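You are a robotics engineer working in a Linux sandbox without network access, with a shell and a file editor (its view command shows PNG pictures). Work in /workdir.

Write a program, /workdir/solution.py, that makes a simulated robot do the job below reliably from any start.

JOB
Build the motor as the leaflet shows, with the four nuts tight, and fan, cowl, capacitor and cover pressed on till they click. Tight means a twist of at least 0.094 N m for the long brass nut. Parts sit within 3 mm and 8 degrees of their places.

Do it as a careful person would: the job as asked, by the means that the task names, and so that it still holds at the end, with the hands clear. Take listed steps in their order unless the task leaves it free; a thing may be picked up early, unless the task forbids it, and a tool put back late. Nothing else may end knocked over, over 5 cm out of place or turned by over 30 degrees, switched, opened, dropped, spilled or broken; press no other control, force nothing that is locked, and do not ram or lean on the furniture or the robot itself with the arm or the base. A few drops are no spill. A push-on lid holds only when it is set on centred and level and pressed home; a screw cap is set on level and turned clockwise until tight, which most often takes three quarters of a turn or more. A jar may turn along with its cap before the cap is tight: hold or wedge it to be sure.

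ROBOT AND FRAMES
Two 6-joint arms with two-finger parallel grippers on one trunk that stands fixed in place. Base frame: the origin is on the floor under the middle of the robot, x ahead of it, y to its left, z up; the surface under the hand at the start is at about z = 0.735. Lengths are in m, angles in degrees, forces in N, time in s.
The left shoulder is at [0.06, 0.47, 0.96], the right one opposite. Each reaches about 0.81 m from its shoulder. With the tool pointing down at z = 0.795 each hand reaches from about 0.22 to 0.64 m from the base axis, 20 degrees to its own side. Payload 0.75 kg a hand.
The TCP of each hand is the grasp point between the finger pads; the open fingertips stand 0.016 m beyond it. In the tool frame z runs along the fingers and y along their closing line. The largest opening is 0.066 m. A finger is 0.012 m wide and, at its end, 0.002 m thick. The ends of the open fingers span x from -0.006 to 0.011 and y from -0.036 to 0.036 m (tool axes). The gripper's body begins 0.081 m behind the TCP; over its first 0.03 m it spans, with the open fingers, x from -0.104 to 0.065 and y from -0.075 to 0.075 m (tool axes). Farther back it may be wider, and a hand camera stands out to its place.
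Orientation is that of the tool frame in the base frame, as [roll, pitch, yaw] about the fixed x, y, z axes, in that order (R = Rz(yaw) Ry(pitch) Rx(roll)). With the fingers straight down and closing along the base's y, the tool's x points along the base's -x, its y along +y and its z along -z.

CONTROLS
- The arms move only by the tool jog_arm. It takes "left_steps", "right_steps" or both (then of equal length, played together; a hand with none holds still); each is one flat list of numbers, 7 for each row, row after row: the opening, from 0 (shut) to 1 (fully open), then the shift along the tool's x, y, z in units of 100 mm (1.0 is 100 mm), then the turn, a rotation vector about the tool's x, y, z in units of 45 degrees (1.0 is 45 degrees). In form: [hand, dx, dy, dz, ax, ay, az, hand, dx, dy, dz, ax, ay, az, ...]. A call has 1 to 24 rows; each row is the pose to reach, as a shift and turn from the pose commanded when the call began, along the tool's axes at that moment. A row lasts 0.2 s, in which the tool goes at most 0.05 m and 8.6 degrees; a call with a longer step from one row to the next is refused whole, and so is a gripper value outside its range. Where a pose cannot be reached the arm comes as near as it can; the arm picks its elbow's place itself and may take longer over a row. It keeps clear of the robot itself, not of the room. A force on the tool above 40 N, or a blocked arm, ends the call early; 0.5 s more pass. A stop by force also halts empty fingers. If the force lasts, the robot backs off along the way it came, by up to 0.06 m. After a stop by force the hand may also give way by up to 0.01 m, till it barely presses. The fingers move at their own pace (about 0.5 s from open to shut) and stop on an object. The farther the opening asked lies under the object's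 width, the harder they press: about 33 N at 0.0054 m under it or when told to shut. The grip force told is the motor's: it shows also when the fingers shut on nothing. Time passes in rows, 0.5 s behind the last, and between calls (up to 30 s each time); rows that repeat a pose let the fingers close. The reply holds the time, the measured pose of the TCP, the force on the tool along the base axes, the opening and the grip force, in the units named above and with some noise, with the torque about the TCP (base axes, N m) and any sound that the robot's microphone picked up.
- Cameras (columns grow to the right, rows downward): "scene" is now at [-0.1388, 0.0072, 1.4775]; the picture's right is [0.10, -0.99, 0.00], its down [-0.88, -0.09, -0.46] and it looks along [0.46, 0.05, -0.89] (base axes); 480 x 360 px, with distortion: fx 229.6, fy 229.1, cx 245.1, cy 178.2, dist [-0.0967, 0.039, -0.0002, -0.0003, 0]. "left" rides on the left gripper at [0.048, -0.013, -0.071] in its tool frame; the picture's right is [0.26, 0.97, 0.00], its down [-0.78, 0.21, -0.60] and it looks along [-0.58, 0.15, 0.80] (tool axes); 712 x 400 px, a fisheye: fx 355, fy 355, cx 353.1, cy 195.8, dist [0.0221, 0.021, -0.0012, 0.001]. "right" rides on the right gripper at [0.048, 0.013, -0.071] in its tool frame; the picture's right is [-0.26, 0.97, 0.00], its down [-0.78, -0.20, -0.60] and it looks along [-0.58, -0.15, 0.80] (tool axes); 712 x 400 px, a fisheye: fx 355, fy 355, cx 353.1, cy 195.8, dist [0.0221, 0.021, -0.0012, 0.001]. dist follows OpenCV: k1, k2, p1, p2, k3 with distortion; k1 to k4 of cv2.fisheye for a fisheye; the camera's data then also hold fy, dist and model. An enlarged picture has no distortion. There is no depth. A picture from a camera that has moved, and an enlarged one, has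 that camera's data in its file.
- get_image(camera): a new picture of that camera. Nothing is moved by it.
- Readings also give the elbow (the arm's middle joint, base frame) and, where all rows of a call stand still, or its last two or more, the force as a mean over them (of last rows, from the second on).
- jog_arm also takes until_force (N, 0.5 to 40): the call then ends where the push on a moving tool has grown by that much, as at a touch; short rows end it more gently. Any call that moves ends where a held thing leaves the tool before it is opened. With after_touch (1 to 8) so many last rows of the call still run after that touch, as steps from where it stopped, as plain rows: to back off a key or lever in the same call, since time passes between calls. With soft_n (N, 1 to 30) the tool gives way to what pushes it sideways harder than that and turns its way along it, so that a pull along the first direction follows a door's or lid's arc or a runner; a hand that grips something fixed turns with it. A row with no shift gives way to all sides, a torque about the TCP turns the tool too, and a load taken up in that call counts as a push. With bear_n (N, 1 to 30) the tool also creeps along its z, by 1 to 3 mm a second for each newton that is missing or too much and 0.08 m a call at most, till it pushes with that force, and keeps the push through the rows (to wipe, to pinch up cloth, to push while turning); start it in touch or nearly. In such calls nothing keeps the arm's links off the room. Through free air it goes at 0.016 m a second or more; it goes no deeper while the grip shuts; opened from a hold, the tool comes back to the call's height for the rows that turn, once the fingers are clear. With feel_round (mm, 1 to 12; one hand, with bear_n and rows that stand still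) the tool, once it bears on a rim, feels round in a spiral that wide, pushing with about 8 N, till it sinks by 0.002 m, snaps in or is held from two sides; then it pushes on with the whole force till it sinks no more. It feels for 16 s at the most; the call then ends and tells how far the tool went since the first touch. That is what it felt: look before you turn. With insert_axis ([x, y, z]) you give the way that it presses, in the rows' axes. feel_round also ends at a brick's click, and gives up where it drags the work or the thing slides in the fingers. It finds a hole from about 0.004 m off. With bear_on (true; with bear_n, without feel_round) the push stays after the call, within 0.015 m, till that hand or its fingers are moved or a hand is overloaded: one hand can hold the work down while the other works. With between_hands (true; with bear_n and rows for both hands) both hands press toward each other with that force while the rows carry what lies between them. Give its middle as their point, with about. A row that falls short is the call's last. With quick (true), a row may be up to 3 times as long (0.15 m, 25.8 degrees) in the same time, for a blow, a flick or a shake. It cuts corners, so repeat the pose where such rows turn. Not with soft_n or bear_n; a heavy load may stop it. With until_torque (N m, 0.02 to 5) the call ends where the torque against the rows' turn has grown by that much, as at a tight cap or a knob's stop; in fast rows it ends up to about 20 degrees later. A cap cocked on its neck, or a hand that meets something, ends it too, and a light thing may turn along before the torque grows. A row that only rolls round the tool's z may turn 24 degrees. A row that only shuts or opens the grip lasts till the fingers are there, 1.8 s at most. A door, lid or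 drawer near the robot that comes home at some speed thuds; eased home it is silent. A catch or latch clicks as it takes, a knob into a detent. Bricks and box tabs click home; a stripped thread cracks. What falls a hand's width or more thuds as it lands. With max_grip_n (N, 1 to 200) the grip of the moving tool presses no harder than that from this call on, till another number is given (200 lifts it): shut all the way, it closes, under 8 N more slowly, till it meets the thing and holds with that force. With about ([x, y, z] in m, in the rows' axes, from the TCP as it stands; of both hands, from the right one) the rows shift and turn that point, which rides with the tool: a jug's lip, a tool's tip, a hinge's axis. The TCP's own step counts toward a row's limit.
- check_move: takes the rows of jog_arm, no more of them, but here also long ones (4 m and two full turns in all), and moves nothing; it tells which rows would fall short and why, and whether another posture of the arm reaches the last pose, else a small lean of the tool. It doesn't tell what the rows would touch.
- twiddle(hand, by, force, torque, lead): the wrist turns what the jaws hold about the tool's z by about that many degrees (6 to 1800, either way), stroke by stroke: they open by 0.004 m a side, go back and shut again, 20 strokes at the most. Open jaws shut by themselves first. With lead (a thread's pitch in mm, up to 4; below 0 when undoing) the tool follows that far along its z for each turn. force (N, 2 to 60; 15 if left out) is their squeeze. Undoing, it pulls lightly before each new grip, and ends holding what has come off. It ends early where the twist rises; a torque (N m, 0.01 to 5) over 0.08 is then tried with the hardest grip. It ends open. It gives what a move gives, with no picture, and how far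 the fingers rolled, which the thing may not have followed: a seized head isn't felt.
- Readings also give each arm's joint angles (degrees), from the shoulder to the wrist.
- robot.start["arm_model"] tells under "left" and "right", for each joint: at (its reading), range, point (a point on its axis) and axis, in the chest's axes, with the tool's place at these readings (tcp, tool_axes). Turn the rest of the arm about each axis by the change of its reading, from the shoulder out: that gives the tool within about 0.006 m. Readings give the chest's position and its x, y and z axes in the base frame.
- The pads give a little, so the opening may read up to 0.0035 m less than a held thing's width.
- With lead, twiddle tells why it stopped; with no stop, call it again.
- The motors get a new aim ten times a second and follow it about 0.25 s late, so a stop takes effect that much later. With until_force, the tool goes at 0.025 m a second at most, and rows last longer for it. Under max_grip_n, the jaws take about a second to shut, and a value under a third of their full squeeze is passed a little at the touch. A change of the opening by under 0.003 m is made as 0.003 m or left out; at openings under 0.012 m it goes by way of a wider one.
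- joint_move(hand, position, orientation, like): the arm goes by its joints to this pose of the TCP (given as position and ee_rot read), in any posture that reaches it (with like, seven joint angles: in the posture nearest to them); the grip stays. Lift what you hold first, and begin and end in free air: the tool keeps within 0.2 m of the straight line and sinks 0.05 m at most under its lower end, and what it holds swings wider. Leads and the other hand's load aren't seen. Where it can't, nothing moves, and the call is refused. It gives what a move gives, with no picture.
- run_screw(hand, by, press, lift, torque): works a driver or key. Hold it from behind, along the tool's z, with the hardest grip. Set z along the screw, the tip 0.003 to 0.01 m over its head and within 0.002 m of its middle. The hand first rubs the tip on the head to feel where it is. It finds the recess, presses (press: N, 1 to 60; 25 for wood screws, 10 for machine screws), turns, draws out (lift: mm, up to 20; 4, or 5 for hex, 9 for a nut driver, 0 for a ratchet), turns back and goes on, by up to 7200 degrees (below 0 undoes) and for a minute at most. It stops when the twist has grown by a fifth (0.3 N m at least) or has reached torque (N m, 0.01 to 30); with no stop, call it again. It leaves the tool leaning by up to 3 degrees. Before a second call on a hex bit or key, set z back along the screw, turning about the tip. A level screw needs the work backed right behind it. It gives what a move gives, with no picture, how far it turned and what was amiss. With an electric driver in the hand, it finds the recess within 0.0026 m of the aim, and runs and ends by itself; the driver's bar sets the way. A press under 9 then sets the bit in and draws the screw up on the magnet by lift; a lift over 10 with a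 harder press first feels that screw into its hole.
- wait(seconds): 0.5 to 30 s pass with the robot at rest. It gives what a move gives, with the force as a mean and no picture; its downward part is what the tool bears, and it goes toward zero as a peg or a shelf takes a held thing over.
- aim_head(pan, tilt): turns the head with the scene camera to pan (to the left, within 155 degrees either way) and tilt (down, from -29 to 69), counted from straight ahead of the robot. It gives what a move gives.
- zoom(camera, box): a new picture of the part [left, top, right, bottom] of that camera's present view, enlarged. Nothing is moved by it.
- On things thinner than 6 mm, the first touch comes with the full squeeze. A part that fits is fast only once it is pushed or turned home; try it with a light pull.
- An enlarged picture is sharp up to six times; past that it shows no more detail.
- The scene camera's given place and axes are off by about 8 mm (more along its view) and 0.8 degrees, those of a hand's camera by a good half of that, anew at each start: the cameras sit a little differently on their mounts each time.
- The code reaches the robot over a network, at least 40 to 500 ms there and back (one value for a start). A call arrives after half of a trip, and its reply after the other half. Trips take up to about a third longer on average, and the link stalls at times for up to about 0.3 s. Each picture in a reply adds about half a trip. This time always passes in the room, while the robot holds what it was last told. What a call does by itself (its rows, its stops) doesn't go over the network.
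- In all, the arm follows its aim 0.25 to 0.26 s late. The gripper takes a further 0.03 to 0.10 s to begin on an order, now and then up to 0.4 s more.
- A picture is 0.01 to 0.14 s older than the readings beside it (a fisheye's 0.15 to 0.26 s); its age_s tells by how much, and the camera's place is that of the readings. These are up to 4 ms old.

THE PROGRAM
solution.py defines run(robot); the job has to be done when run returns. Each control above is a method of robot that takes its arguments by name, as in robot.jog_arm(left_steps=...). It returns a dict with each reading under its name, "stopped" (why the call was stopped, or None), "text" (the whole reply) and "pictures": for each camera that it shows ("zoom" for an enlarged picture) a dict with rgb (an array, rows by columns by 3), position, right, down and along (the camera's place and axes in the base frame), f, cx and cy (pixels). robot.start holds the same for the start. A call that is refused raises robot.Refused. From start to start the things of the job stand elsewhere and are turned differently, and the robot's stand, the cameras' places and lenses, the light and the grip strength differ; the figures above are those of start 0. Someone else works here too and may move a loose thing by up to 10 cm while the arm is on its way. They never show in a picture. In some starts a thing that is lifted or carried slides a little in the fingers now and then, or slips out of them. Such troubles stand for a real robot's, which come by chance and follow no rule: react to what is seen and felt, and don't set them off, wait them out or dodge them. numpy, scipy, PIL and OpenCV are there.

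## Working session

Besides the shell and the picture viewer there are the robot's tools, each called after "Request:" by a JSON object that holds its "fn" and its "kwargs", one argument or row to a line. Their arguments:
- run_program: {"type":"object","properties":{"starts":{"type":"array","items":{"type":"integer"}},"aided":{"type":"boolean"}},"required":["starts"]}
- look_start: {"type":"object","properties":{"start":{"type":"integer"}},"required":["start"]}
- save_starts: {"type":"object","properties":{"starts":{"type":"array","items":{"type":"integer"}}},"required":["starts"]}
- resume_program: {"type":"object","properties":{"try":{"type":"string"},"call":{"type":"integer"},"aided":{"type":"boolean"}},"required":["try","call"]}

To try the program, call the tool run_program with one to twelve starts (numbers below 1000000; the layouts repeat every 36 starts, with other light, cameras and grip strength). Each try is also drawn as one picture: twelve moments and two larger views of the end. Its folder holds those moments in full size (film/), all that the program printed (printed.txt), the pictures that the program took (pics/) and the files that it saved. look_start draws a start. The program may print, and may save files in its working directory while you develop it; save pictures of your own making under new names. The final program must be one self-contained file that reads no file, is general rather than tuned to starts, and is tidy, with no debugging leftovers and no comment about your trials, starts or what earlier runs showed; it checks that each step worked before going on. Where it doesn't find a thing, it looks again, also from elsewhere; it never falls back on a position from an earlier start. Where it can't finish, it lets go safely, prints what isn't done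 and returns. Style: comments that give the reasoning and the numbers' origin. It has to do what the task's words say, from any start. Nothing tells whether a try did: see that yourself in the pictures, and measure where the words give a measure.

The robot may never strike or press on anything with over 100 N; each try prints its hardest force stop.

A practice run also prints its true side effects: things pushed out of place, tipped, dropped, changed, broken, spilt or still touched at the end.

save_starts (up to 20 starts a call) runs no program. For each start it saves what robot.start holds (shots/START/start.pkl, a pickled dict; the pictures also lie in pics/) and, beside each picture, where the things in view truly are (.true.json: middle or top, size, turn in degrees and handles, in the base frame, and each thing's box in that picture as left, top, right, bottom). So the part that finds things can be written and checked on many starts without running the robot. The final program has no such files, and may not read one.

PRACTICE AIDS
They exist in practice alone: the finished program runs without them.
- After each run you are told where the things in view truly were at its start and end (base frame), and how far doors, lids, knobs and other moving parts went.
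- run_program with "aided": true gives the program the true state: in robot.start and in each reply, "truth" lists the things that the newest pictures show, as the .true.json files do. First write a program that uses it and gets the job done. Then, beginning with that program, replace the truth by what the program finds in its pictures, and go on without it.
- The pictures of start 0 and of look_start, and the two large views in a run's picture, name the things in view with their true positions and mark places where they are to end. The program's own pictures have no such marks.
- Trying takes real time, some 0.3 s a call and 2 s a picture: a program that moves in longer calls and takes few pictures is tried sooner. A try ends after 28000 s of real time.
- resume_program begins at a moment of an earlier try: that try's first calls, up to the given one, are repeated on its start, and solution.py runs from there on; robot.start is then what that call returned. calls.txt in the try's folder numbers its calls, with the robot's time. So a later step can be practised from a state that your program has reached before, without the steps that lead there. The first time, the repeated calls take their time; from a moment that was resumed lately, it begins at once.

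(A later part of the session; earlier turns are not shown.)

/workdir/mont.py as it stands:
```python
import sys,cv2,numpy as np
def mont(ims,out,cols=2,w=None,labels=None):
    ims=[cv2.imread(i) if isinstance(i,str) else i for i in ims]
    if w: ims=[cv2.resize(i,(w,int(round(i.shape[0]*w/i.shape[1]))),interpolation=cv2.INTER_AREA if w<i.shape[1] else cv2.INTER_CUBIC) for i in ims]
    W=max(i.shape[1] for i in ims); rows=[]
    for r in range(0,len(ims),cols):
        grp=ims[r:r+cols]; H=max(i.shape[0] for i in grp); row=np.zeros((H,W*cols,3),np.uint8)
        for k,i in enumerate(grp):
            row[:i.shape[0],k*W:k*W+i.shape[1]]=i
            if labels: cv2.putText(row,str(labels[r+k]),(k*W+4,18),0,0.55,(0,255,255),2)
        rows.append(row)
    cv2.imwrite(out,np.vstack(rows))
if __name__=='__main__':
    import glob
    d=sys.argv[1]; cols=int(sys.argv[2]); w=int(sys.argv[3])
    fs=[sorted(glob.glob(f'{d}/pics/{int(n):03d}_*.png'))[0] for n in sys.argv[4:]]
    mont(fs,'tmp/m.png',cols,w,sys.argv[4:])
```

```bash
cd /workdir; cat exp10.py; cat plant.py; cat tmp/f0.py; cat tmp/f2.py; cat ed.py; ls
```

```text
def main(robot):
    link=Link(robot); M=np.array(robot.start['truth'][0]['centre'])+[0.125,-0.16,-0.009]
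    stand=pose(-M); A={s:Arm(link,s,stand) for s in SHOULDER}; robot.note('M',M=M)
    for s,arm in A.items():
        q=rest_joints(s); T=forward(s,q)
        link.call('joint_move',hand=s,position=[float(x) for x in T[:3,3]],orientation=[float(x) for x in Rotation.from_matrix(T[:3,:3]).as_euler('xyz',degrees=True)]); arm.aim=q
    link.call('aim_head',pan=0,tilt=52); link.call('wait',seconds=.5)
    lens=View(link.picture('scene')); robot.note('whole')
    def zoom(at,half):
        mid=np.clip(lens.project(at)[0],half,[480-half,360-half]); link.picture('scene',[*(mid-half),*(mid+half)])
    zoom([.47,0,.76],62); robot.note('base')
    for x in (-.10,.11):
        for y in (-.36,-.12,.12,.36): zoom(M+[x,y,.01],40); robot.note('scene')
    for s,arm in A.items():
        arm.find_fingers(); calibrate(arm); arm.swing(rest_joints(s))
    b=Bench(stand); b.parts.append(Part(Kind('all',Shape().ring(5,5).prism(rectangle(200,500,0),0,130),600,130,0,[]),np.eye(4))); f=Fitter(link,list(A.values()),b)
    AREA=Kind('area',Shape().ring(30,0).ring(60,0).ring(90,0),140,0,0,[])
    for s,arm in A.items():
        sg=1 if s=='left' else -1
        for x,y in ((-100,330),(80,330),(80,110),(-100,110)):
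            p=Part(AREA,pose(np.array([x,sg*y,0])*MM)); b0=Bench(stand); q=viewpoint(b0,arm,p)
            if q is None: print('none',s,x,y); continue
            if apply(arm.geometry.tool(q),FINGERTIP)[2]<.16: q=drawn_in(arm,shifted(arm.geometry.tool(q),(.16-apply(arm.geometry.tool(q),FINGERTIP)[2])*UP))
            arm.swing(q,hold=2); v=arm.look(p.middle,.34); robot.note('hand',camera=v.camera,tool=v.tool,width=arm.width)
        arm.swing(rest_joints(s))
    link.picture('scene')
from dev import *
KN={'wave spring':SPRING,'small ball bearing':BEARING,'small stator':STATOR,'small rotor':ROTOR,'top end shield':SHIELD,'tie rod washer':WASHER,'slinger ring':SLINGER,'long brass nut':NUT,'cooling fan':FAN,'fan cowl':COWL,'white capacitor':CAPACITOR}
def truth(n):
    t=json.load(open(glob.glob(f'shots/{n}/**/*scene*.true.json',recursive=True)[0])); t=t if isinstance(t,list) else t['things']
    M=np.array(t[0]['centre'])+[0.125,-0.16,-0.009]; return M,t
class FakeArm:
    def __init__(s,side,stand): s.side=side; s.geometry=Geometry(side,stand); s.q=rest_joints(side)
def G(x,y,z,rise,fold=0): return Goal(pose(np.array([x,y,z])*MM),rise*MM,fold)
if __name__=='__main__':
  for n in map(int,sys.argv[1:]):
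    M,t=truth(n); b=Bench(pose(-M)); A=[FakeArm(s,pose(-M)) for s in SHOULDER]
    for x in t:
        if x['name'] in KN: k=KN[x['name']]; b.parts.append(Part(k,pose(np.array(x['centre'])-M-k.middle,rot_z(x['yaw']*DEG))))
    steps=[(SPRING,G(0,0,57,90),41.8),(BEARING,G(0,0,50.5,95),43.8),(STATOR,G(0,0,42,105),41.7),(ROTOR,G(0,0,18,110),18),(BEARING,G(0,0,132,25),104),(SHIELD,G(0,0,106,50,4),103.6)]
    steps+=[(WASHER,G(x,y,127,25),119.7) for x,y,_ in rectangle(28,28,0)]+[(NUT,G(x,y,128,25),121.7) for x,y,_ in rectangle(28,28,0)]+[(SLINGER,G(0,0,132,25),127.7),(FAN,G(0,0,134,25),134)]
    out=[]; t0=time.time()
    for k,g,z in steps:
        c=[p for p in b.parts if p.kind is k and not p.fitted]
        if not c: continue
        c.sort(key=lambda p:abs(p.pose[1,3]-g.pose[1,3]*10)); p=c[0]; pl=best_plan(b,A,p,g)
        if pl: T=pl.target@pl.grasp.tool; out.append(f"{k.name[:4]} {pl.arm.side[0]}{pl.grasp.lean/DEG:.0f}/{np.degrees(np.arctan2(-T[0,1],T[1,1])):.0f} {pl.cost:.0f}")
        else: out.append(k.name[:4]+' NONE')
        p.pose=pose([*g.pose[:2,3],z*MM]); p.fitted=True
    print(n,M[:2],'%.0fs'%(time.time()-t0),' | '.join(out),flush=True)
import sys; sys.path.insert(0,'/workdir')
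from surv import *
TRAYS=Shape().loop(rectangle(165,440,0,(-10,0)),60).line((-175,-440,-12),(-175,440,-12),40)
KIT=Shape().add(BASE,np.eye(4)).add(TRAYS,np.eye(4))
for k,p in NESTS:
    if k is not SPRING: KIT.add(k.shape,pose(np.array(p)*MM))
out={}
for s in STARTS:
    D=data(s); v=D['base']; t=time.time()
    g=[pose([x,y,.747],rot_z(a*DEG)) for x in (.40,.54) for y in (-.12,0,.12) for a in (-4,0,4)]
    T,sc=seek(v,BASE,g,.1,2*MM)
    T,ag=fit([(v,BASE)],T,spread(10,3,.5,3),np.array([4,3,2,1.5,1])*MM)
    T0=T
    T,ag2=fit([(w,KIT) for w in D['scene']],T,spread(20,20,1.5,2),np.array([12,8,6,4,3,2,1.5,1,.8])*MM)
    eye=v.camera[:3,3]; lev=rot(np.cross(T[:3,2],UP)); M=eye+lev@(T[:3,3]-eye)
    print(s,'%.2f %.2f %.2f'%(sc,ag,ag2),(T0[:3,3]-D['M'])/MM,d6(difference(T,pose(D['M']))),(M-D['M'])/MM,'%.1fs'%(time.time()-t))
    out[s]=T
pickle.dump(out,open('tmp/sceneT.pkl','wb'))
ims=[paint(w,[(KIT,T),(Shape().ring(19,34.6,ROTOR_STAND),T)]) for w in D['scene']]
mont(ims,'tmp/m.png',4,480)
import sys; sys.path.insert(0,'/workdir')
from surv import *
import dev
KN={'wave spring':SPRING,'small ball bearing':BEARING,'small stator':STATOR,'small rotor':ROTOR,'top end shield':SHIELD,'tie rod washer':WASHER,'slinger ring':SLINGER,'long brass nut':NUT,'cooling fan':FAN,'fan cowl':COWL,'white capacitor':CAPACITOR}
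ST=pickle.load(open('tmp/sceneT.pkl','rb'))
dev.VERBOSE='v' in sys.argv; ims=[]
for s in [int(a) for a in sys.argv[1:] if a.isdigit()] or STARTS:
    D=data(s); t=time.time()
    for v in D['scene']: v.camera=inverse(ST[s])@v.given
    b=Bench(pose(-D['M']))
    for k,p in NESTS: b.parts.append(Part(k,pose(np.array(p)*MM)))
    search(b,D['scene']); n=len(b.parts); t1=time.time()-t
    for v in D['hand']:
        if any(b.missing(k) for k in KIT): search(b,[v])
    print('start',s,'%.0fs %.0fs'%(t1,time.time()-t-t1),'missing',[k.name for k in KIT if b.missing(k)])
    o=[]
    for i,p in enumerate(b.parts[8:]):
        c=[np.array(x['centre'])-D['M']-p.middle for x in D['truth'] if KN.get(x['name']) is p.kind]
        e=min(np.linalg.norm(x) for x in c)/MM if c else -1
        o.append('%s%s %.2f e%.0f'%('H:'*(i+8>=n),p.kind.name[:5],p.score,e)+(' t%.0f'%(tilt_of(p.pose)/DEG) if tilt_of(p.pose)>3*DEG else '')+(' z%.0f'%(p.pose[2,3]/MM) if p.pose[2,3]<-.002 else ''))
    print('   ',' | '.join(o))
    pickle.dump((D['M'],[(p.kind.name,p.pose) for p in b.parts]),open(f'tmp/lay{s}.pkl','wb'))
    ims+=[paint(w,[(p.kind.shape,p.pose) for p in b.parts[8:]]) for w in D['scene']]
mont(ims[:16],'tmp/m.png',4,480)
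def sub(f,a,b,n=1):
    t=open(f).read(); assert t.count(a)>=1,(f,a); open(f,'w').write(t.replace(a,b) if n==0 else t.replace(a,b,n))
def between(f,a,b,new):
    t=open(f).read(); i=t.index(a); j=t.index(b,i) if b else len(t); open(f,'w').write(t[:i]+new+t[j:])
M1,M2,M3,M4,M5,M6,M7,M8,M9=['/workdir/src/'+x for x in ('m1_geom.py','m2_vision.py','m3_shapes.py','m4_arm.py','m5_plan.py','m6_find.py','m7_setup.py','m8_handle.py','m9_job.py')]
an1.py
an10.py
an11.py
an2.py
an3.py
an4.py
an5.py
an6.py
an7.py
an8.py
an9.py
ba0.py
ba1.py
base1.py
build.py
ci.py
dev.py
devlog.py
ed.py
ef.py
exp1.py
exp10.py
exp2.py
exp3.py
exp4.py
exp5.py
exp6.py
exp7.py
exp8.py
exp9.py
fing.py
kerr.py
kfit.py
kfit2.py
kin.py
lib0.py
mont.py
parts1.py
pics
plant.py
plant2.py
pr.sh
prof.py
runs
sagfit.py
setup0.py
shots
showv.py
solution.py
src
src_v1
src_v2
st2.py
start0
stiff.py
surv.py
tmp
```

```bash
cd /workdir; ls runs | tail -40; cat dev.py; cat surv.py; cat plant2.py
```

```text
007_start15
007_start4
008_start0
008_start15
009_start0
009_start15
010_start0
010_start4
011_start0
012_start4
012_start7
012_start9
013_start4
013_start7
014_start0
014_start1
014_start14
014_start7
015_start0
015_start1
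015_start14
016_start0
016_start1
016_start10
016_start14
016_start16
016_start19
016_start7
017_start0
017_start10
017_start11
017_start12
017_start13
017_start2
017_start3
017_start4
017_start5
017_start6
017_start8
017_start9
import glob,pickle,json,sys,time
from mont import mont
for f in sorted(glob.glob('/workdir/src/m[0-9]_*.py')): exec(compile(open(f).read(),f,'exec'))
np.set_printoptions(precision=2,suppress=True,linewidth=200)
from scipy.optimize import least_squares
def load(d): return pickle.load(open(glob.glob(f'/workdir/runs/{d}/log.pkl')[0],'rb'))
def jr(side,rep):
    m=1 if side=='right' else -1
    return np.radians(np.array(rep[side+'_joint angles'])[[0,1,3,4,5,6]]*[m,1,1,m,1,m])
def tr(side,rep): return pose(rep[side+'_position'],Rotation.from_euler('xyz',rep[side+'_ee_rot'],degrees=True).as_matrix())
def paint(view,items,s=1,gamma=1.0):
    im=cv2.resize(view.rgb[:,:,::-1],None,fx=s,fy=s,interpolation=cv2.INTER_CUBIC)
    if gamma!=1: im=(255*(im/255.)**gamma).astype(np.uint8)
    cols=[(0,255,0),(0,0,255),(255,255,0),(255,0,255),(0,255,255)]
    for k,(shape,T) in enumerate(items):
        for u,v in view.outline(shape,T)[1]: cv2.circle(im,(int(round(((u+.5)*s-.5)*16)),int(round(((v+.5)*s-.5)*16))),14,cols[k%5],-1,cv2.LINE_AA,4)
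    return im
def d6(d): return f"{d[:3]*1000} {np.degrees(d[3:])}"
def bundle(items,make,D,reaches,spread,fixed=(),verbose=True):
    """items: list of dict(view,T,key,arg); poses shared by key; make(D,arg)->Shape. Joint fit of dims and poses."""
    keys=[k for k in D if k not in fixed]; D=dict(D); pk=sorted(set(i['key'] for i in items),key=str); T0={i['key']:i['T'] for i in items}; T=dict(T0)
    for reach in reaches:
        A=[];B=[];W=[];S=[]
        for it in items:
            v=it['view']; X=T[it['key']]; sh=make(D,it.get('arg')); eye=apply(inverse(X),v.camera[:3,3])
            P0,tg=sh.outline(eye); P=apply(X,P0); uv=v.project(P); ok=~sh.hides(P0,eye,0.1*MM)&v.contains(uv)&~v.blocked(P)
            if ok.sum()<6: continue
            P=P[ok]; uv=uv[ok]; al=unit(v.project(P+1e-4*tg[ok]@X[:3,:3].T)-uv); n=np.c_[al[:,1],-al[:,0]]
            sc=v.pixels_per_metre(P.mean(0)); off,st=v.edges_near(uv,n,max(2,reach*sc))
            pull=np.column_stack([((v.project(P+d)-uv)*n).sum(1)/1e-4 for d in 1e-4*np.eye(3)])/sc
            J=np.zeros((len(P),len(keys)+6*len(pk))); j=len(keys)+6*pk.index(it['key']); J[:,j:j+6]=np.c_[pull,np.cross(P-X[:3,3],pull)]
            for j,k in enumerate(keys):
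                J[:,j]=((apply(X,make({**D,k:D[k]+0.01},it.get('arg')).outline(eye)[0])[ok]-P)*pull).sum(1)/0.01/MM
            A.append(J);B.append(off/sc);W.append(np.clip((st-.1)/.4,0,1)*it.get('w',1));S.append(np.full(len(P),max(reach/3,.6/sc)))
        A,B,W,S=map(np.concatenate,(A,B,W,S)); x=np.zeros(A.shape[1])
        K=np.r_[np.full(len(keys),1/(3*MM)**2),np.tile(1/np.square(spread),len(pk))]; x0=np.r_[np.zeros(len(keys)),np.concatenate([difference(T[k],T0[k]) for k in pk])]
        for _ in range(5):
            w=W/(1+((B-A@x)/S)**2)**2/(0.4*MM)**2; H=A.T*w@A+np.diag(K); x=np.linalg.solve(H,A.T@(w*B)-K*x0)
        for j,k in enumerate(keys): D[k]+=x[j]/MM
        for j,k in enumerate(pk): T[k]=nudged(T[k],x[len(keys)+6*j:][:6])
    sd=np.sqrt(np.diag(np.linalg.inv(H)))/MM
    if verbose: print('med res mm',np.median(np.abs(B-A@x)[W>.5])/MM,{k:f'{D[k]:.2f}~{sd[j]:.2f}' for j,k in enumerate(keys)})
    return D,T
class Pic(dict):
    def __missing__(s,k):
        if k=='rgb': return cv2.imread(s['file'])[:,:,::-1].copy()
        raise KeyError(k)
def load2(d):
    d=glob.glob(f'/workdir/runs/{d}')[-1]; log,notes=pickle.load(open(d+'/log.pkl','rb'))
    fs=[f for f in sorted(glob.glob(d+'/pics/*.png'),key=lambda f:int(f.split('/')[-1].split('_')[0]))]
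    n=sum(len(r.get('pictures') or {}) for m,k,r in log[1:]); fs=fs[len(fs)-n:]; i=0
    for m,k,r in log[1:]:
        for c in (r.get('pictures') or {}): r['pictures'][c]=Pic(r['pictures'][c],file=fs[i]); i+=1
    return log,notes
def noted_view(log,note):
    i,tag,k=note; v=View(list(log[i][2]['pictures'].values())[0],k['camera']); v.tool=k.get('tool')
    if 'width' in k: v.blockers=[(finger_solids(k['width']),k['tool'])]
    return v
def state(run,name):
    import base64,zlib,io
    log,notes=load(run); k=[n for n in notes if n[1]=='checkpoint' and n[2]['name']==name][-1]
    class U(pickle.Unpickler):
        def persistent_load(s,p): return None if p[0]=='robot' else globals()[p[1]] if p[0]=='g' else np.zeros(p[1],p[2]) if p[0]=='z' else pickle.loads(p[1])
    return U(io.BytesIO(zlib.decompress(base64.b64decode(k[2]['state'])))).load(),log,notes
from dev import *
STARTS=[0,2,3,4,5,6,8,9,10,11,12,13]
def data(s):
    log,notes=load2(f'017_start{s}'); D={'scene':[],'hand':[]}
    for n in notes:
        if n[1]=='M': D['M']=n[2]['M']
        if n[1] in('whole','base','scene'):
            v=View(list(log[n[0]][2]['pictures'].values())[0])
            if n[1]=='scene': D['scene'].append(v)
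            else: D[n[1]]=v
        if n[1]=='hand': D['hand'].append(noted_view(log,n))
    D['truth']=log[0][2]['truth']; D['log']=log
    return D
from dev import *
from plant import truth,FakeArm
exec(open('exp4.py').read())
for n in map(int,sys.argv[1:]):
    M,t=truth(n); b=Bench(pose(-M)); A=[FakeArm(s,pose(-M)) for s in SHOULDER]
    for k,p in NESTS: b.parts.append(Part(k,pose(np.array(p)*MM,rot_z(55*DEG))))
    from_truth(b,t,M)
    for k,p,y in ((FAN,(120,-260,0),0),(COWL,(50.8,-160.8,0),0),(CAPACITOR,(-80.9,-102.3,0),0),(COVER,(-70,-183.1,0),114)):
        if not any(q.kind is k for q in b.parts): b.parts.append(Part(k,pose(np.array(p)*MM,rot_z(y*DEG))))
    out=[]; t0=time.time()
    for g in STEPS:
        k=g.kind; c=[p for p in b.parts if p.kind is k and not p.fitted]
        if not c: continue
        pl,p=min([(best_plan(b,A,p,g),p) for p in c],key=lambda x:x[0].cost if x[0] else 1e9)
        if pl: T=g.pose(0,pl.yaw)@pl.grasp.tool; out.append(f"{k.name[:4]} {pl.arm.side[0]}{pl.grasp.lean/DEG:.0f}/{np.degrees(np.arctan2(-T[0,1],T[1,1])):.0f} {pl.cost:.0f}")
        else: out.append(k.name[:4]+' NONE')
        p.pose=g.pose(g.home,0); p.fitted=True
    print(n,M[:2],'%.0fs'%(time.time()-t0),' | '.join(out),flush=True)
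```

```bash
cd /workdir; ls runs/016*; cat runs/016*start0*/out.txt | cut -c1-170 | head -150
```

```text
runs/016_start0:
calls.txt
film
film.png
log.pkl
out.txt
pics
printed.txt
solution.py

runs/016_start1:
calls.txt
film
film.png
log.pkl
out.txt
pics
printed.txt
solution.py

runs/016_start10:
calls.txt
film
film.png
log.pkl
out.txt
pics
printed.txt
solution.py

runs/016_start14:
calls.txt
film
film.png
log.pkl
out.txt
pics
printed.txt
solution.py

runs/016_start16:
calls.txt
film
film.png
log.pkl
out.txt
pics
printed.txt
solution.py

runs/016_start19:
calls.txt
film
film.png
log.pkl
out.txt
pics
printed.txt
solution.py

runs/016_start7:
calls.txt
film
film.png
log.pkl
out.txt
pics
printed.txt
solution.py
left fingers 0.99 [2.6  1.57 2.05] [-0.49 -0.05 -0.01]
right fingers 1.0 [-1.57  1.22  4.5 ] [-0.35 -0.04  0.38]
cal left 0 15 0.86 [-9.78  7.55 -1.06] [-1.16  4.32  3.89]
cal left 0 38 0.92 [-0.93 -1.04 -1.55] [-0.02  0.32 -0.18]
cal left -45 25 0.88 [ 0.39  0.61 -1.45] [0.26 0.   0.1 ]
cal left 45 25 0.84 [ 0.3  -1.32  0.55] [-0.19 -0.04 -0.01]
cal left 20 0 0.91 [ 0.04 -0.03  0.38] [-0.06 -0.03 -0.03]
cal left -20 8 0.9 [-0.35  0.17 -0.35] [-0.04  0.03 -0.05]
left rms [0.1  0.19 0.09] [0.07 0.01 0.04]
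cal right 0 15 0.78 [ 4.62 -4.12 -1.49] [-0.52  0.02 -2.31]
cal right 0 38 0.85 [-1.67  0.63  0.09] [0.26 0.32 0.21]
cal right -45 25 0.82 [-0.83  0.55 -0.08] [ 0.14  0.04 -0.05]
cal right 45 25 0.86 [-0.33 -0.18  0.12] [-0.05 -0.04 -0.01]
cal right 20 0 0.85 [-0.15 -0.11  0.3 ] [0.03 0.05 0.01]
cal right -20 8 0.87 [ 0.14 -0.05 -0.11] [0.01 0.01 0.03]
right rms [0.14 0.07 0.08] [0.01 0.01 0.02]
order [17, 18, 0, 1, 2, 3, 4, 5, 8, 12, 14, 15, 16] extra True
17 capacitor left lean 5 heading -75 cost 0.1 t 90
   measure 0.94 [-0.33  0.02 -0.17] [-0.1 -0.1 -0. ] at [ -80.96 -103.7    -0.17] tilt 0.1
   at grasp [-0.79  0.45 -0.46] [ 0.11 -0.21  0.2 ]
   width 23.8 force 19.0
    align 0.78 [-0.06  0.05 -0.21]
    align 0.94 [ 0.06 -0.06  0.42]
   measure 0.90 [-0.22 -0.25 -0.11] [ 0.02  0.31 -0.  ] at [-0.89 71.07 56.17] tilt 0.4
    align 0.74 [ 0.11 -0.12 -0.25]
    align 0.82 [ 0.01 -0.12  0.15]
   measure 0.87 [ 0.12 -0.16 -0.37] [ 0.04 -0.02  0.  ] at [-0.12 72.17 30.18] tilt 0.1
    sink [-0.09 72.14 23.9 ] short -0.3 [1.3, -0.7, 1.0]
    sink [-0.21 72.03 20.  ] short 2.1 [0.0, -0.4, 3.9]
    sink [-0.18 71.68 13.8 ] short -0.2 [0.3, -0.2, 4.0]
    sink [-0.08 71.6  12.24] short 4.4 [-1.5, 1.4, 7.9]
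    press 6 [ 0.02 70.68 52.48] [0.1, -0.7, 8.8]
   ! jog_arm {'heard': 'snap'}
    press 12 [-0.   71.22 48.29] [2.5, -2.8, 11.8]
    press 18 [ 0.19 71.21 47.99] [0.7, -1.8, 18.3]
    press 24 [-0.65 72.8  41.39] [3.0, -3.2, 17.2]
    press 30 [-0.88 75.18 31.73] [5.7, -5.5, 18.9]
    press 36 [-1.31 76.65 27.44] [3.2, -3.7, 32.1]
   clicked False
    align 0.78 [ 0.06  0.03 -0.12]
    align 0.80 [-0.15 -0.12  0.1 ]
   measure 0.92 [ 0.03  0.1  -0.2 ] [-0.6  -0.76  0.  ] at [ 0.03 72.1   7.8 ] tilt 1.0
  => gap -0.2
18 cover right lean 5 heading 90 cost 0.2 t 177
   measure 0.99 [ 0.76  0.01 -0.52] [ 0.05 -0.    0.  ] at [ -70.53 -183.94   -0.52] tilt 0.0
   at grasp [0.34 0.54 0.17] [ 0.07 -0.03 -0.12]
   width 49.1 force 19.2
    align 0.65 [0.24 0.16 0.09]
    align 0.69 [ 0.44  0.34 -0.13]
   measure 0.85 [ 0.66  0.26 -0.28] [-0.3  -0.14  0.05] at [  0.84 -69.21  64.92] tilt 0.4
    align 0.65 [-0.16  0.14  0.01]
    align 0.61 [ 0.85  0.38 -0.2 ]
   measure 0.83 [-0.59  0.1  -0.07] [ 0.21 -0.05  0.02] at [ -0.81 -70.03  34.73] tilt 0.2
    sink [ -0.49 -69.3   32.92] short 4.2 [0.4, 0.8, 6.4]
    press 6 [ -0.65 -68.89  41.98] [-0.1, -1.6, 7.2]
    press 12 [ -0.71 -69.79  40.78] [2.4, 2.0, 10.6]
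    press 18 [ -0.64 -70.81  38.68] [2.6, 1.1, 17.4]
    press 24 [ -0.76 -71.36  36.77] [2.9, 3.5, 21.6]
    press 30 [ -0.46 -72.19  34.06] [3.4, 5.5, 26.0]
    press 32 [ -0.32 -72.16  33.86] [3.0, 4.2, 35.4]
   clicked False
    align 0.84 [-0.06  0.25  0.27]
    align 0.69 [ 0.71  0.37 -0.03]
   measure 0.59 [-0.3  -0.87  1.12] [ 0.26 -0.92 -0.02] at [ -0.3  -70.72  28.72] tilt 1.0
  => gap 1.1
0 wave spring left lean 40 heading -135 cost 6.0 t 253
   measure 0.99 [-0.19 -0.67 -0.18] [ 0.04 -0.17 -4.69] at [-123.92  159.73    7.82] tilt 0.2
   at grasp [ 0.75 -0.54  0.33] [ 0.24 -0.16 -0.18]
   width 24.7 force 9.6
    align 0.66 [-0.04  0.18  0.1 ]
    align 0.76 [-0.39  0.12  0.23]
   measure 0.85 [-0.36 -1.08 -0.67] [-0.82 -1.09  0.13] at [-1.53 -1.29 79.17] tilt 1.4
    align 0.83 [-0.03  0.17  0.18]
    align 0.78 [-0.14  0.31  0.04]
   measure 0.90 [-0.1   0.75 -0.2 ] [0.74 0.52 0.31] at [ 0.1   0.99 55.62] tilt 0.7
    align 0.81 [-0.17  0.3   0.15]
    align 0.77 [-0.23  0.29  0.13]
   measure 0.91 [ 0.2  -0.53 -0.15] [-0.19 -0.02  0.38] at [-0.32 -0.6  55.44] tilt 0.4
    align 0.67 [0.28 0.06 0.24]
    align 0.76 [-0.4   0.13  0.12]
   measure 1.00 [ 0.    0.27 -0.43] [ 0.74 -0.54 -0.46] at [ 0.    0.27 41.57] tilt 0.9
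  => gap -0.4
1 bearing left lean 40 heading -135 cost 5.3 t 348
   measure 0.80 [0.01 0.14 0.17] [-0.21  0.21 -0.  ] at [-123.73  280.55    6.17] tilt 0.3
   at grasp [ 0.97  0.16 -0.14] [ 0.26 -0.36  0.08]
   width 24.3 force 19.4
    align 0.77 [ 0.04  0.16 -0.06]
    align 0.85 [ 0.01 -0.05  0.39]
   measure 0.72 [-1.48 -1.9  -1.28] [0.52 0.1  0.  ] at [-0.71 -1.39 77.66] tilt 0.6
    align 0.76 [-0.04  0.13  0.43]
    align 0.88 [-0.34 -0.05  0.45]
   measure 0.77 [0.23 0.19 0.  ] [-0.11  0.06 -0.  ] at [ 1.16  0.53 54.15] tilt 0.2
    align 0.77 [-0.13  0.05  0.07]
    align 0.85 [-0.34  0.02  0.41]
   measure 0.70 [-0.36 -0.24 -0.24] [-0.07  0.2  -0.  ] at [-0.17 -0.38 54.55] tilt 0.1
    sink [-0.81 -0.6  50.01] short 1.5 [-0.3, 0.3, 4.4]
    sink [-0.27 -0.87 47.11] short -0.4 [2.5, 0.0, 4.1]
    align 0.77 [ 0.24 -0.12  0.24]
    align 0.81 [-0.31  0.23  0.41]
   measure 0.86 [ 0.4  -0.59 -0.17] [-0.28 -0.43  0.  ] at [ 0.4  -0.59 43.33] tilt 0.5
  => gap -0.2
2 stator left lean 5 heading -83 cost 0.1 t 440
   measure 0.92 [ 0.23  0.08 -0.54] [-0.06  0.04 -0.  ] at [ 24.23 170.08  -0.54] tilt 0.1
   at grasp [-0.16 -0.13 -0.86] [0.11 0.03 0.09]
   width 59.5 force 32.6
    align 0.80 [-0.27  0.1  -0.08]
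    align 0.68 [-0.5  -0.32  0.02]
   measure 0.73 [0.44 0.15 0.11] [-0.06  0.1  -0.  ] at [ 1.14  0.39 76.54] tilt 0.5
    align 0.78 [-0.25  0.42 -0.04]
    align 0.87 [-0.42 -0.04  0.18]
   measure 0.82 [-0.25 -0.22 -0.61] [-0.04  0.08 -0.  ] at [-0.49 -0.6  49.65] tilt 0.6
    sink [-0.47 -0.72 44.28] short 0.6 [0.3, -0.3, -3.7]
    sink [-0.4  -0.68 41.47] short 0.3 [-0.2, -0.8, -0.9]
    press 6 [ -0.87  -0.08 103.64] [2.9, -2.6, 7.2]
    align 0.66 [-0.2   0.07  0.16]
    align 0.74 [-0.45 -0.26  0.36]
   measure 0.87 [-0.47  0.27  0.09] [0.24 0.09 0.  ] at [-0.47  0.27 41.74] tilt 0.3
  => gap 0.1
3 rotor left lean 10 heading -53 cost 0.1 t 537
   measure 0.83 [ 0.09 -0.49 -0.09] [-0.27  0.05  0.  ] at [ 24.09 258.51  -0.59] tilt 0.3
   at grasp [ 0.54  0.31 -0.41] [-0.03  0.16  0.01]
   width 9.4 force 33.6
    align 0.74 [-0.44  0.09 -0.22]
    align 0.73 [-0.2  -0.12  0.31]
   measure 0.71 [ 0.53  0.14 -0.04] [0.27 0.37 0.  ] at [ 0.23  1.04 83.83] tilt 0.4
    align 0.76 [-0.59  0.36 -0.23]
    align 0.69 [-0.32 -0.04  0.23]
   measure 0.60 [ 0.05 -0.13 -0.33] [-0.02  0.04  0.  ] at [ 0.24  0.09 62.21] tilt 0.3
    sink [-0.11  0.07 55.41] short -0.8 [-1.1, 0.9, -2.1]
    sink [ 0.36 -0.65 50.21] short 0.8 [0.1, -0.1, -0.4]
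    sink [ 0.41 -0.75 45.31] short 1.1 [1.4, -0.2, -0.3]
    sink [ 0.93 -0.08 39.27] short -0.0 [-0.3, 0.0, -0.9]
    sink [ 0.57 -0.31 32.46] short -0.8 [1.1, -1.0, -0.5]
    sink [ 1.02 -0.32 26.76] short 0.3 [-0.1, -1.6, -1.3]
    sink [ 0.42 -0.47 20.54] short -0.2 [1.3, -1.0, -2.0]
    sink [ 0.59 -0.59 17.14] short 0.6 [0.2, -0.1, 1.1]
    press 6 [ -0.96   0.22 129.11] [-0.2, -0.1, 8.5]
    align 0.77 [-0.15 -0.15 -0.01]
    align 0.73 [-0.38 -0.    0.27]
   measure 0.71 [-0.07  0.25  0.32] [-0.14  0.    0.  ] at [-0.07  0.25 17.32] tilt 0.1
  => gap 0.3
4 bearing left lean 0 heading -60 cost 0.1 t 616
   measure 0.95 [ 0.07 -0.1  -0.03] [ 0.    0.09 -0.  ] at [-124.93  219.9     5.97] tilt 0.1
   at grasp [-0.34  0.9  -0.12] [0.13 0.09 0.13]
   width 24.8 force 19.3
    align 0.61 [-0.55  0.29 -0.03]
    align 0.73 [-0.42  0.61  0.31]
   measure 0.74 [ 1.22 -0.62 -1.46] [-0.24 -1.05 -0.  ] at [  1.5   -0.49 171.15] tilt 1.0
    align 0.70 [-0.83  0.08 -0.19]
    align 0.70 [-0.56  0.65 -0.2 ]
```

```bash
cd /workdir; cat runs/016_start0/out.txt | cut -c1-190 | sed -n 150,400p | grep -v align | awk 'NR<60 || /stroke/==0 || NR%6==0' | head -130; ls runs/017_start6/pics | head -20
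```

```text
   measure 0.82 [-0.22  0.4  -0.01] [ 0.35  0.57 -0.  ] at [ -0.59   0.63 146.3 ] tilt 0.6
    sink [ -0.33   0.14 140.63] short 0.3 [0.1, -1.1, 0.9]
    sink [ -0.22   0.18 135.63] short 1.0 [0.6, -0.9, 1.4]
    sink [  0.19  -0.18 129.72] short 0.1 [0.2, -0.6, 1.2]
    sink [ -0.18   0.71 123.24] short -0.5 [1.3, -1.7, 1.1]
    sink [  0.33   0.45 117.34] short 0.1 [0.0, -1.6, 0.7]
    sink [  0.53  -0.02 111.64] short 0.3 [0.3, -0.5, 1.8]
    sink [  0.23   0.12 104.74] short -0.9 [0.4, -0.7, 1.2]
    sink [  0.43   0.04 102.74] short 0.0 [1.4, -2.4, 6.3]
    press 6 [ -1.31   1.5  108.26] [-2.2, 3.0, 7.5]
   measure 0.77 [-0.11  0.83 -0.09] [ 1.01 -0.15 -0.  ] at [ -0.11   0.83 103.11] tilt 1.0
  => gap -0.1
5 top end shield left lean 15 heading -22 cost 1.1 t 693
   measure 0.76 [-0.37 -0.13 -0.52] [-0.01 -0.3  -0.17] at [-167.62   48.99   -0.52] tilt 0.3
   at grasp [ 0.5  -0.15  0.72] [-0.02 -0.2  -0.05]
   width 52.3 force 33.2
TROUBLE no clear way for the left hand
Traceback (most recent call last):
  File "solution.py", line 1472, in run
    try: main(robot)
         ~~~~^^^^^^^
  File "solution.py", line 1579, in main
    try: one(f,robot)
         ~~~^^^^^^^^^
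  File "solution.py", line 1529, in one
    f.take(part,plan); eyes=f.bring(plan,goal); goal.explore=goal.clicks or kind is NUT
                            ~~~~~~~^^^^^^^^^^^
  File "solution.py", line 1338, in bring
    self.move(arm, arm.geometry.joints(goal.pose(goal.clear, plan.yaw) @ inverse(arm.held)))
    ~~~~~~~~~^^^^^^^^^^^^^^^^^^^^^^^^^^^^^^^^^^^^^^^^^^^^^^^^^^^^^^^^^^^^^^^^^^^^^^^^^^^^^^^
  File "solution.py", line 1248, in move
    vias = route(self.bench, arm, q, points, but)
  File "solution.py", line 1126, in route
    raise Trouble(f"no clear way for the {arm.side} hand")
<run_path>.Trouble: no clear way for the left hand

^^^^^^^^^^^^^^^^^^^^^^^^^^^^^^^^^^^^^^^^^^^^^^^^^^^^^^^^
  File "solution.py", line 1248, in move
    vias = route(self.bench, arm, q, points, but)
  File "solution.py", line 1126, in route
    raise Trouble(f"no clear way for the {arm.side} hand")
<run_path>.Trouble: no clear way for the left hand

calls 356 real 1073 cpu 40
000_left.json
000_left.png
000_right.json
000_right.png
000_scene.json
000_scene.png
006_scene.json
006_scene.png
007_zoom.json
007_zoom.png
008_zoom.json
008_zoom.png
009_zoom.json
009_zoom.png
010_zoom.json
010_zoom.png
011_zoom.json
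011_zoom.png
012_zoom.json
012_zoom.png
```

View /workdir/start0/pics/000_scene.png

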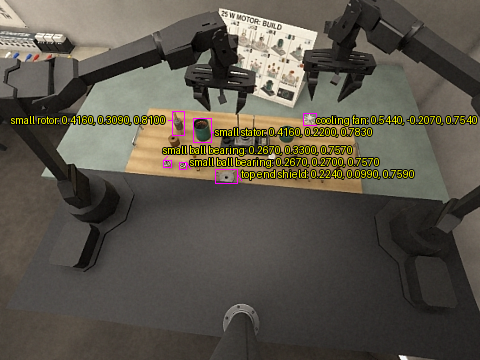

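```bash
cd /workdir; for s in 1 7; do echo == $s; cat runs/016_start$s/out.txt | cut -c1-175 | grep -v "align\|^cal\|measure" | awk '/stroke/{n++; if(n%5 && n<33) next} {print}' | sed -n '/ nut /,$p' | head -110; done
```

```text
== 1
== 7
10 nut right lean 45 heading 68 cost 4.2 t 782
TROUBLE out of the right arm's reach
14 slinger ring left lean 45 heading -45 cost 4.5 t 804
   at grasp [-0.53 -0.62  0.18] [-0.09  0.07 -0.06]
   width 19.2 force 9.2
    sink [ -0.51  -0.38 139.54] short 0.0 [-0.2, 0.5, 0.6]
    sink [ -0.46  -0.52 134.15] short 0.6 [-0.4, -0.4, 2.2]
    sink [  0.04  -0.7  128.75] short 0.6 [1.1, -0.4, 1.3]
    sink [ -0.13  -0.82 127.66] short 0.9 [-1.2, 0.4, 2.8]
    press 6 [  1.8   -1.78 128.25] [-4.4, 3.9, 9.0]
  => gap -0.4
15 fan right lean 30 heading 45 cost 1.2 t 870
   at grasp [-0.79 -0.15  0.64] [0.1  0.   0.05]
   width 0.0 force 15.7
TROUBLE the fingers missed the fan
16 cowl right lean 30 heading 38 cost 1.3 t 896
   at grasp [-0.2  -0.47 -0.52] [-0.12 -0.09  0.09]
   width 59.0 force 19.4
    sink [ -0.27   0.32 144.76] short -0.0 [0.7, 0.3, 2.2]
    sink [ -0.21   0.31 138.55] short -0.2 [1.7, 1.0, 1.5]
    sink [ -0.33   0.09 131.86] short -0.7 [0.8, 0.9, 0.8]
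    sink [  0.22   0.99 125.45] short -0.4 [0.5, 1.1, 2.6]
    sink [  0.39   0.45 120.25] short 0.8 [1.1, 2.1, 4.6]
    sink [  0.8    0.83 120.18] short 1.9 [-0.7, 0.4, 5.5]
    press 6 [  1.72   0.42 144.62] [0.4, 0.4, 10.0]
    press 12 [  0.53  -0.62 137.62] [-1.0, -0.8, 11.8]
    press 18 [ -1.73  -2.61 123.44] [3.7, 3.1, 12.7]
    press 24 [ -1.63  -3.04 122.86] [0.4, 0.3, 22.3]
    press 30 [ -1.55  -3.22 122.56] [4.8, 3.9, 29.7]
   clicked False
    press 6 [  0.62  -0.29 148.66] [-1.4, -1.3, 6.5]
    press 12 [ -1.96  -2.3  138.03] [-2.4, -2.1, 7.1]
    press 18 [ -8.36  -5.83 127.19] [-5.6, -4.6, 18.5]
    press 24 [ -9.57  -6.51 126.98] [-2.9, -3.6, 29.3]
   ! get_image {'taken': ''}
no capacitor
```

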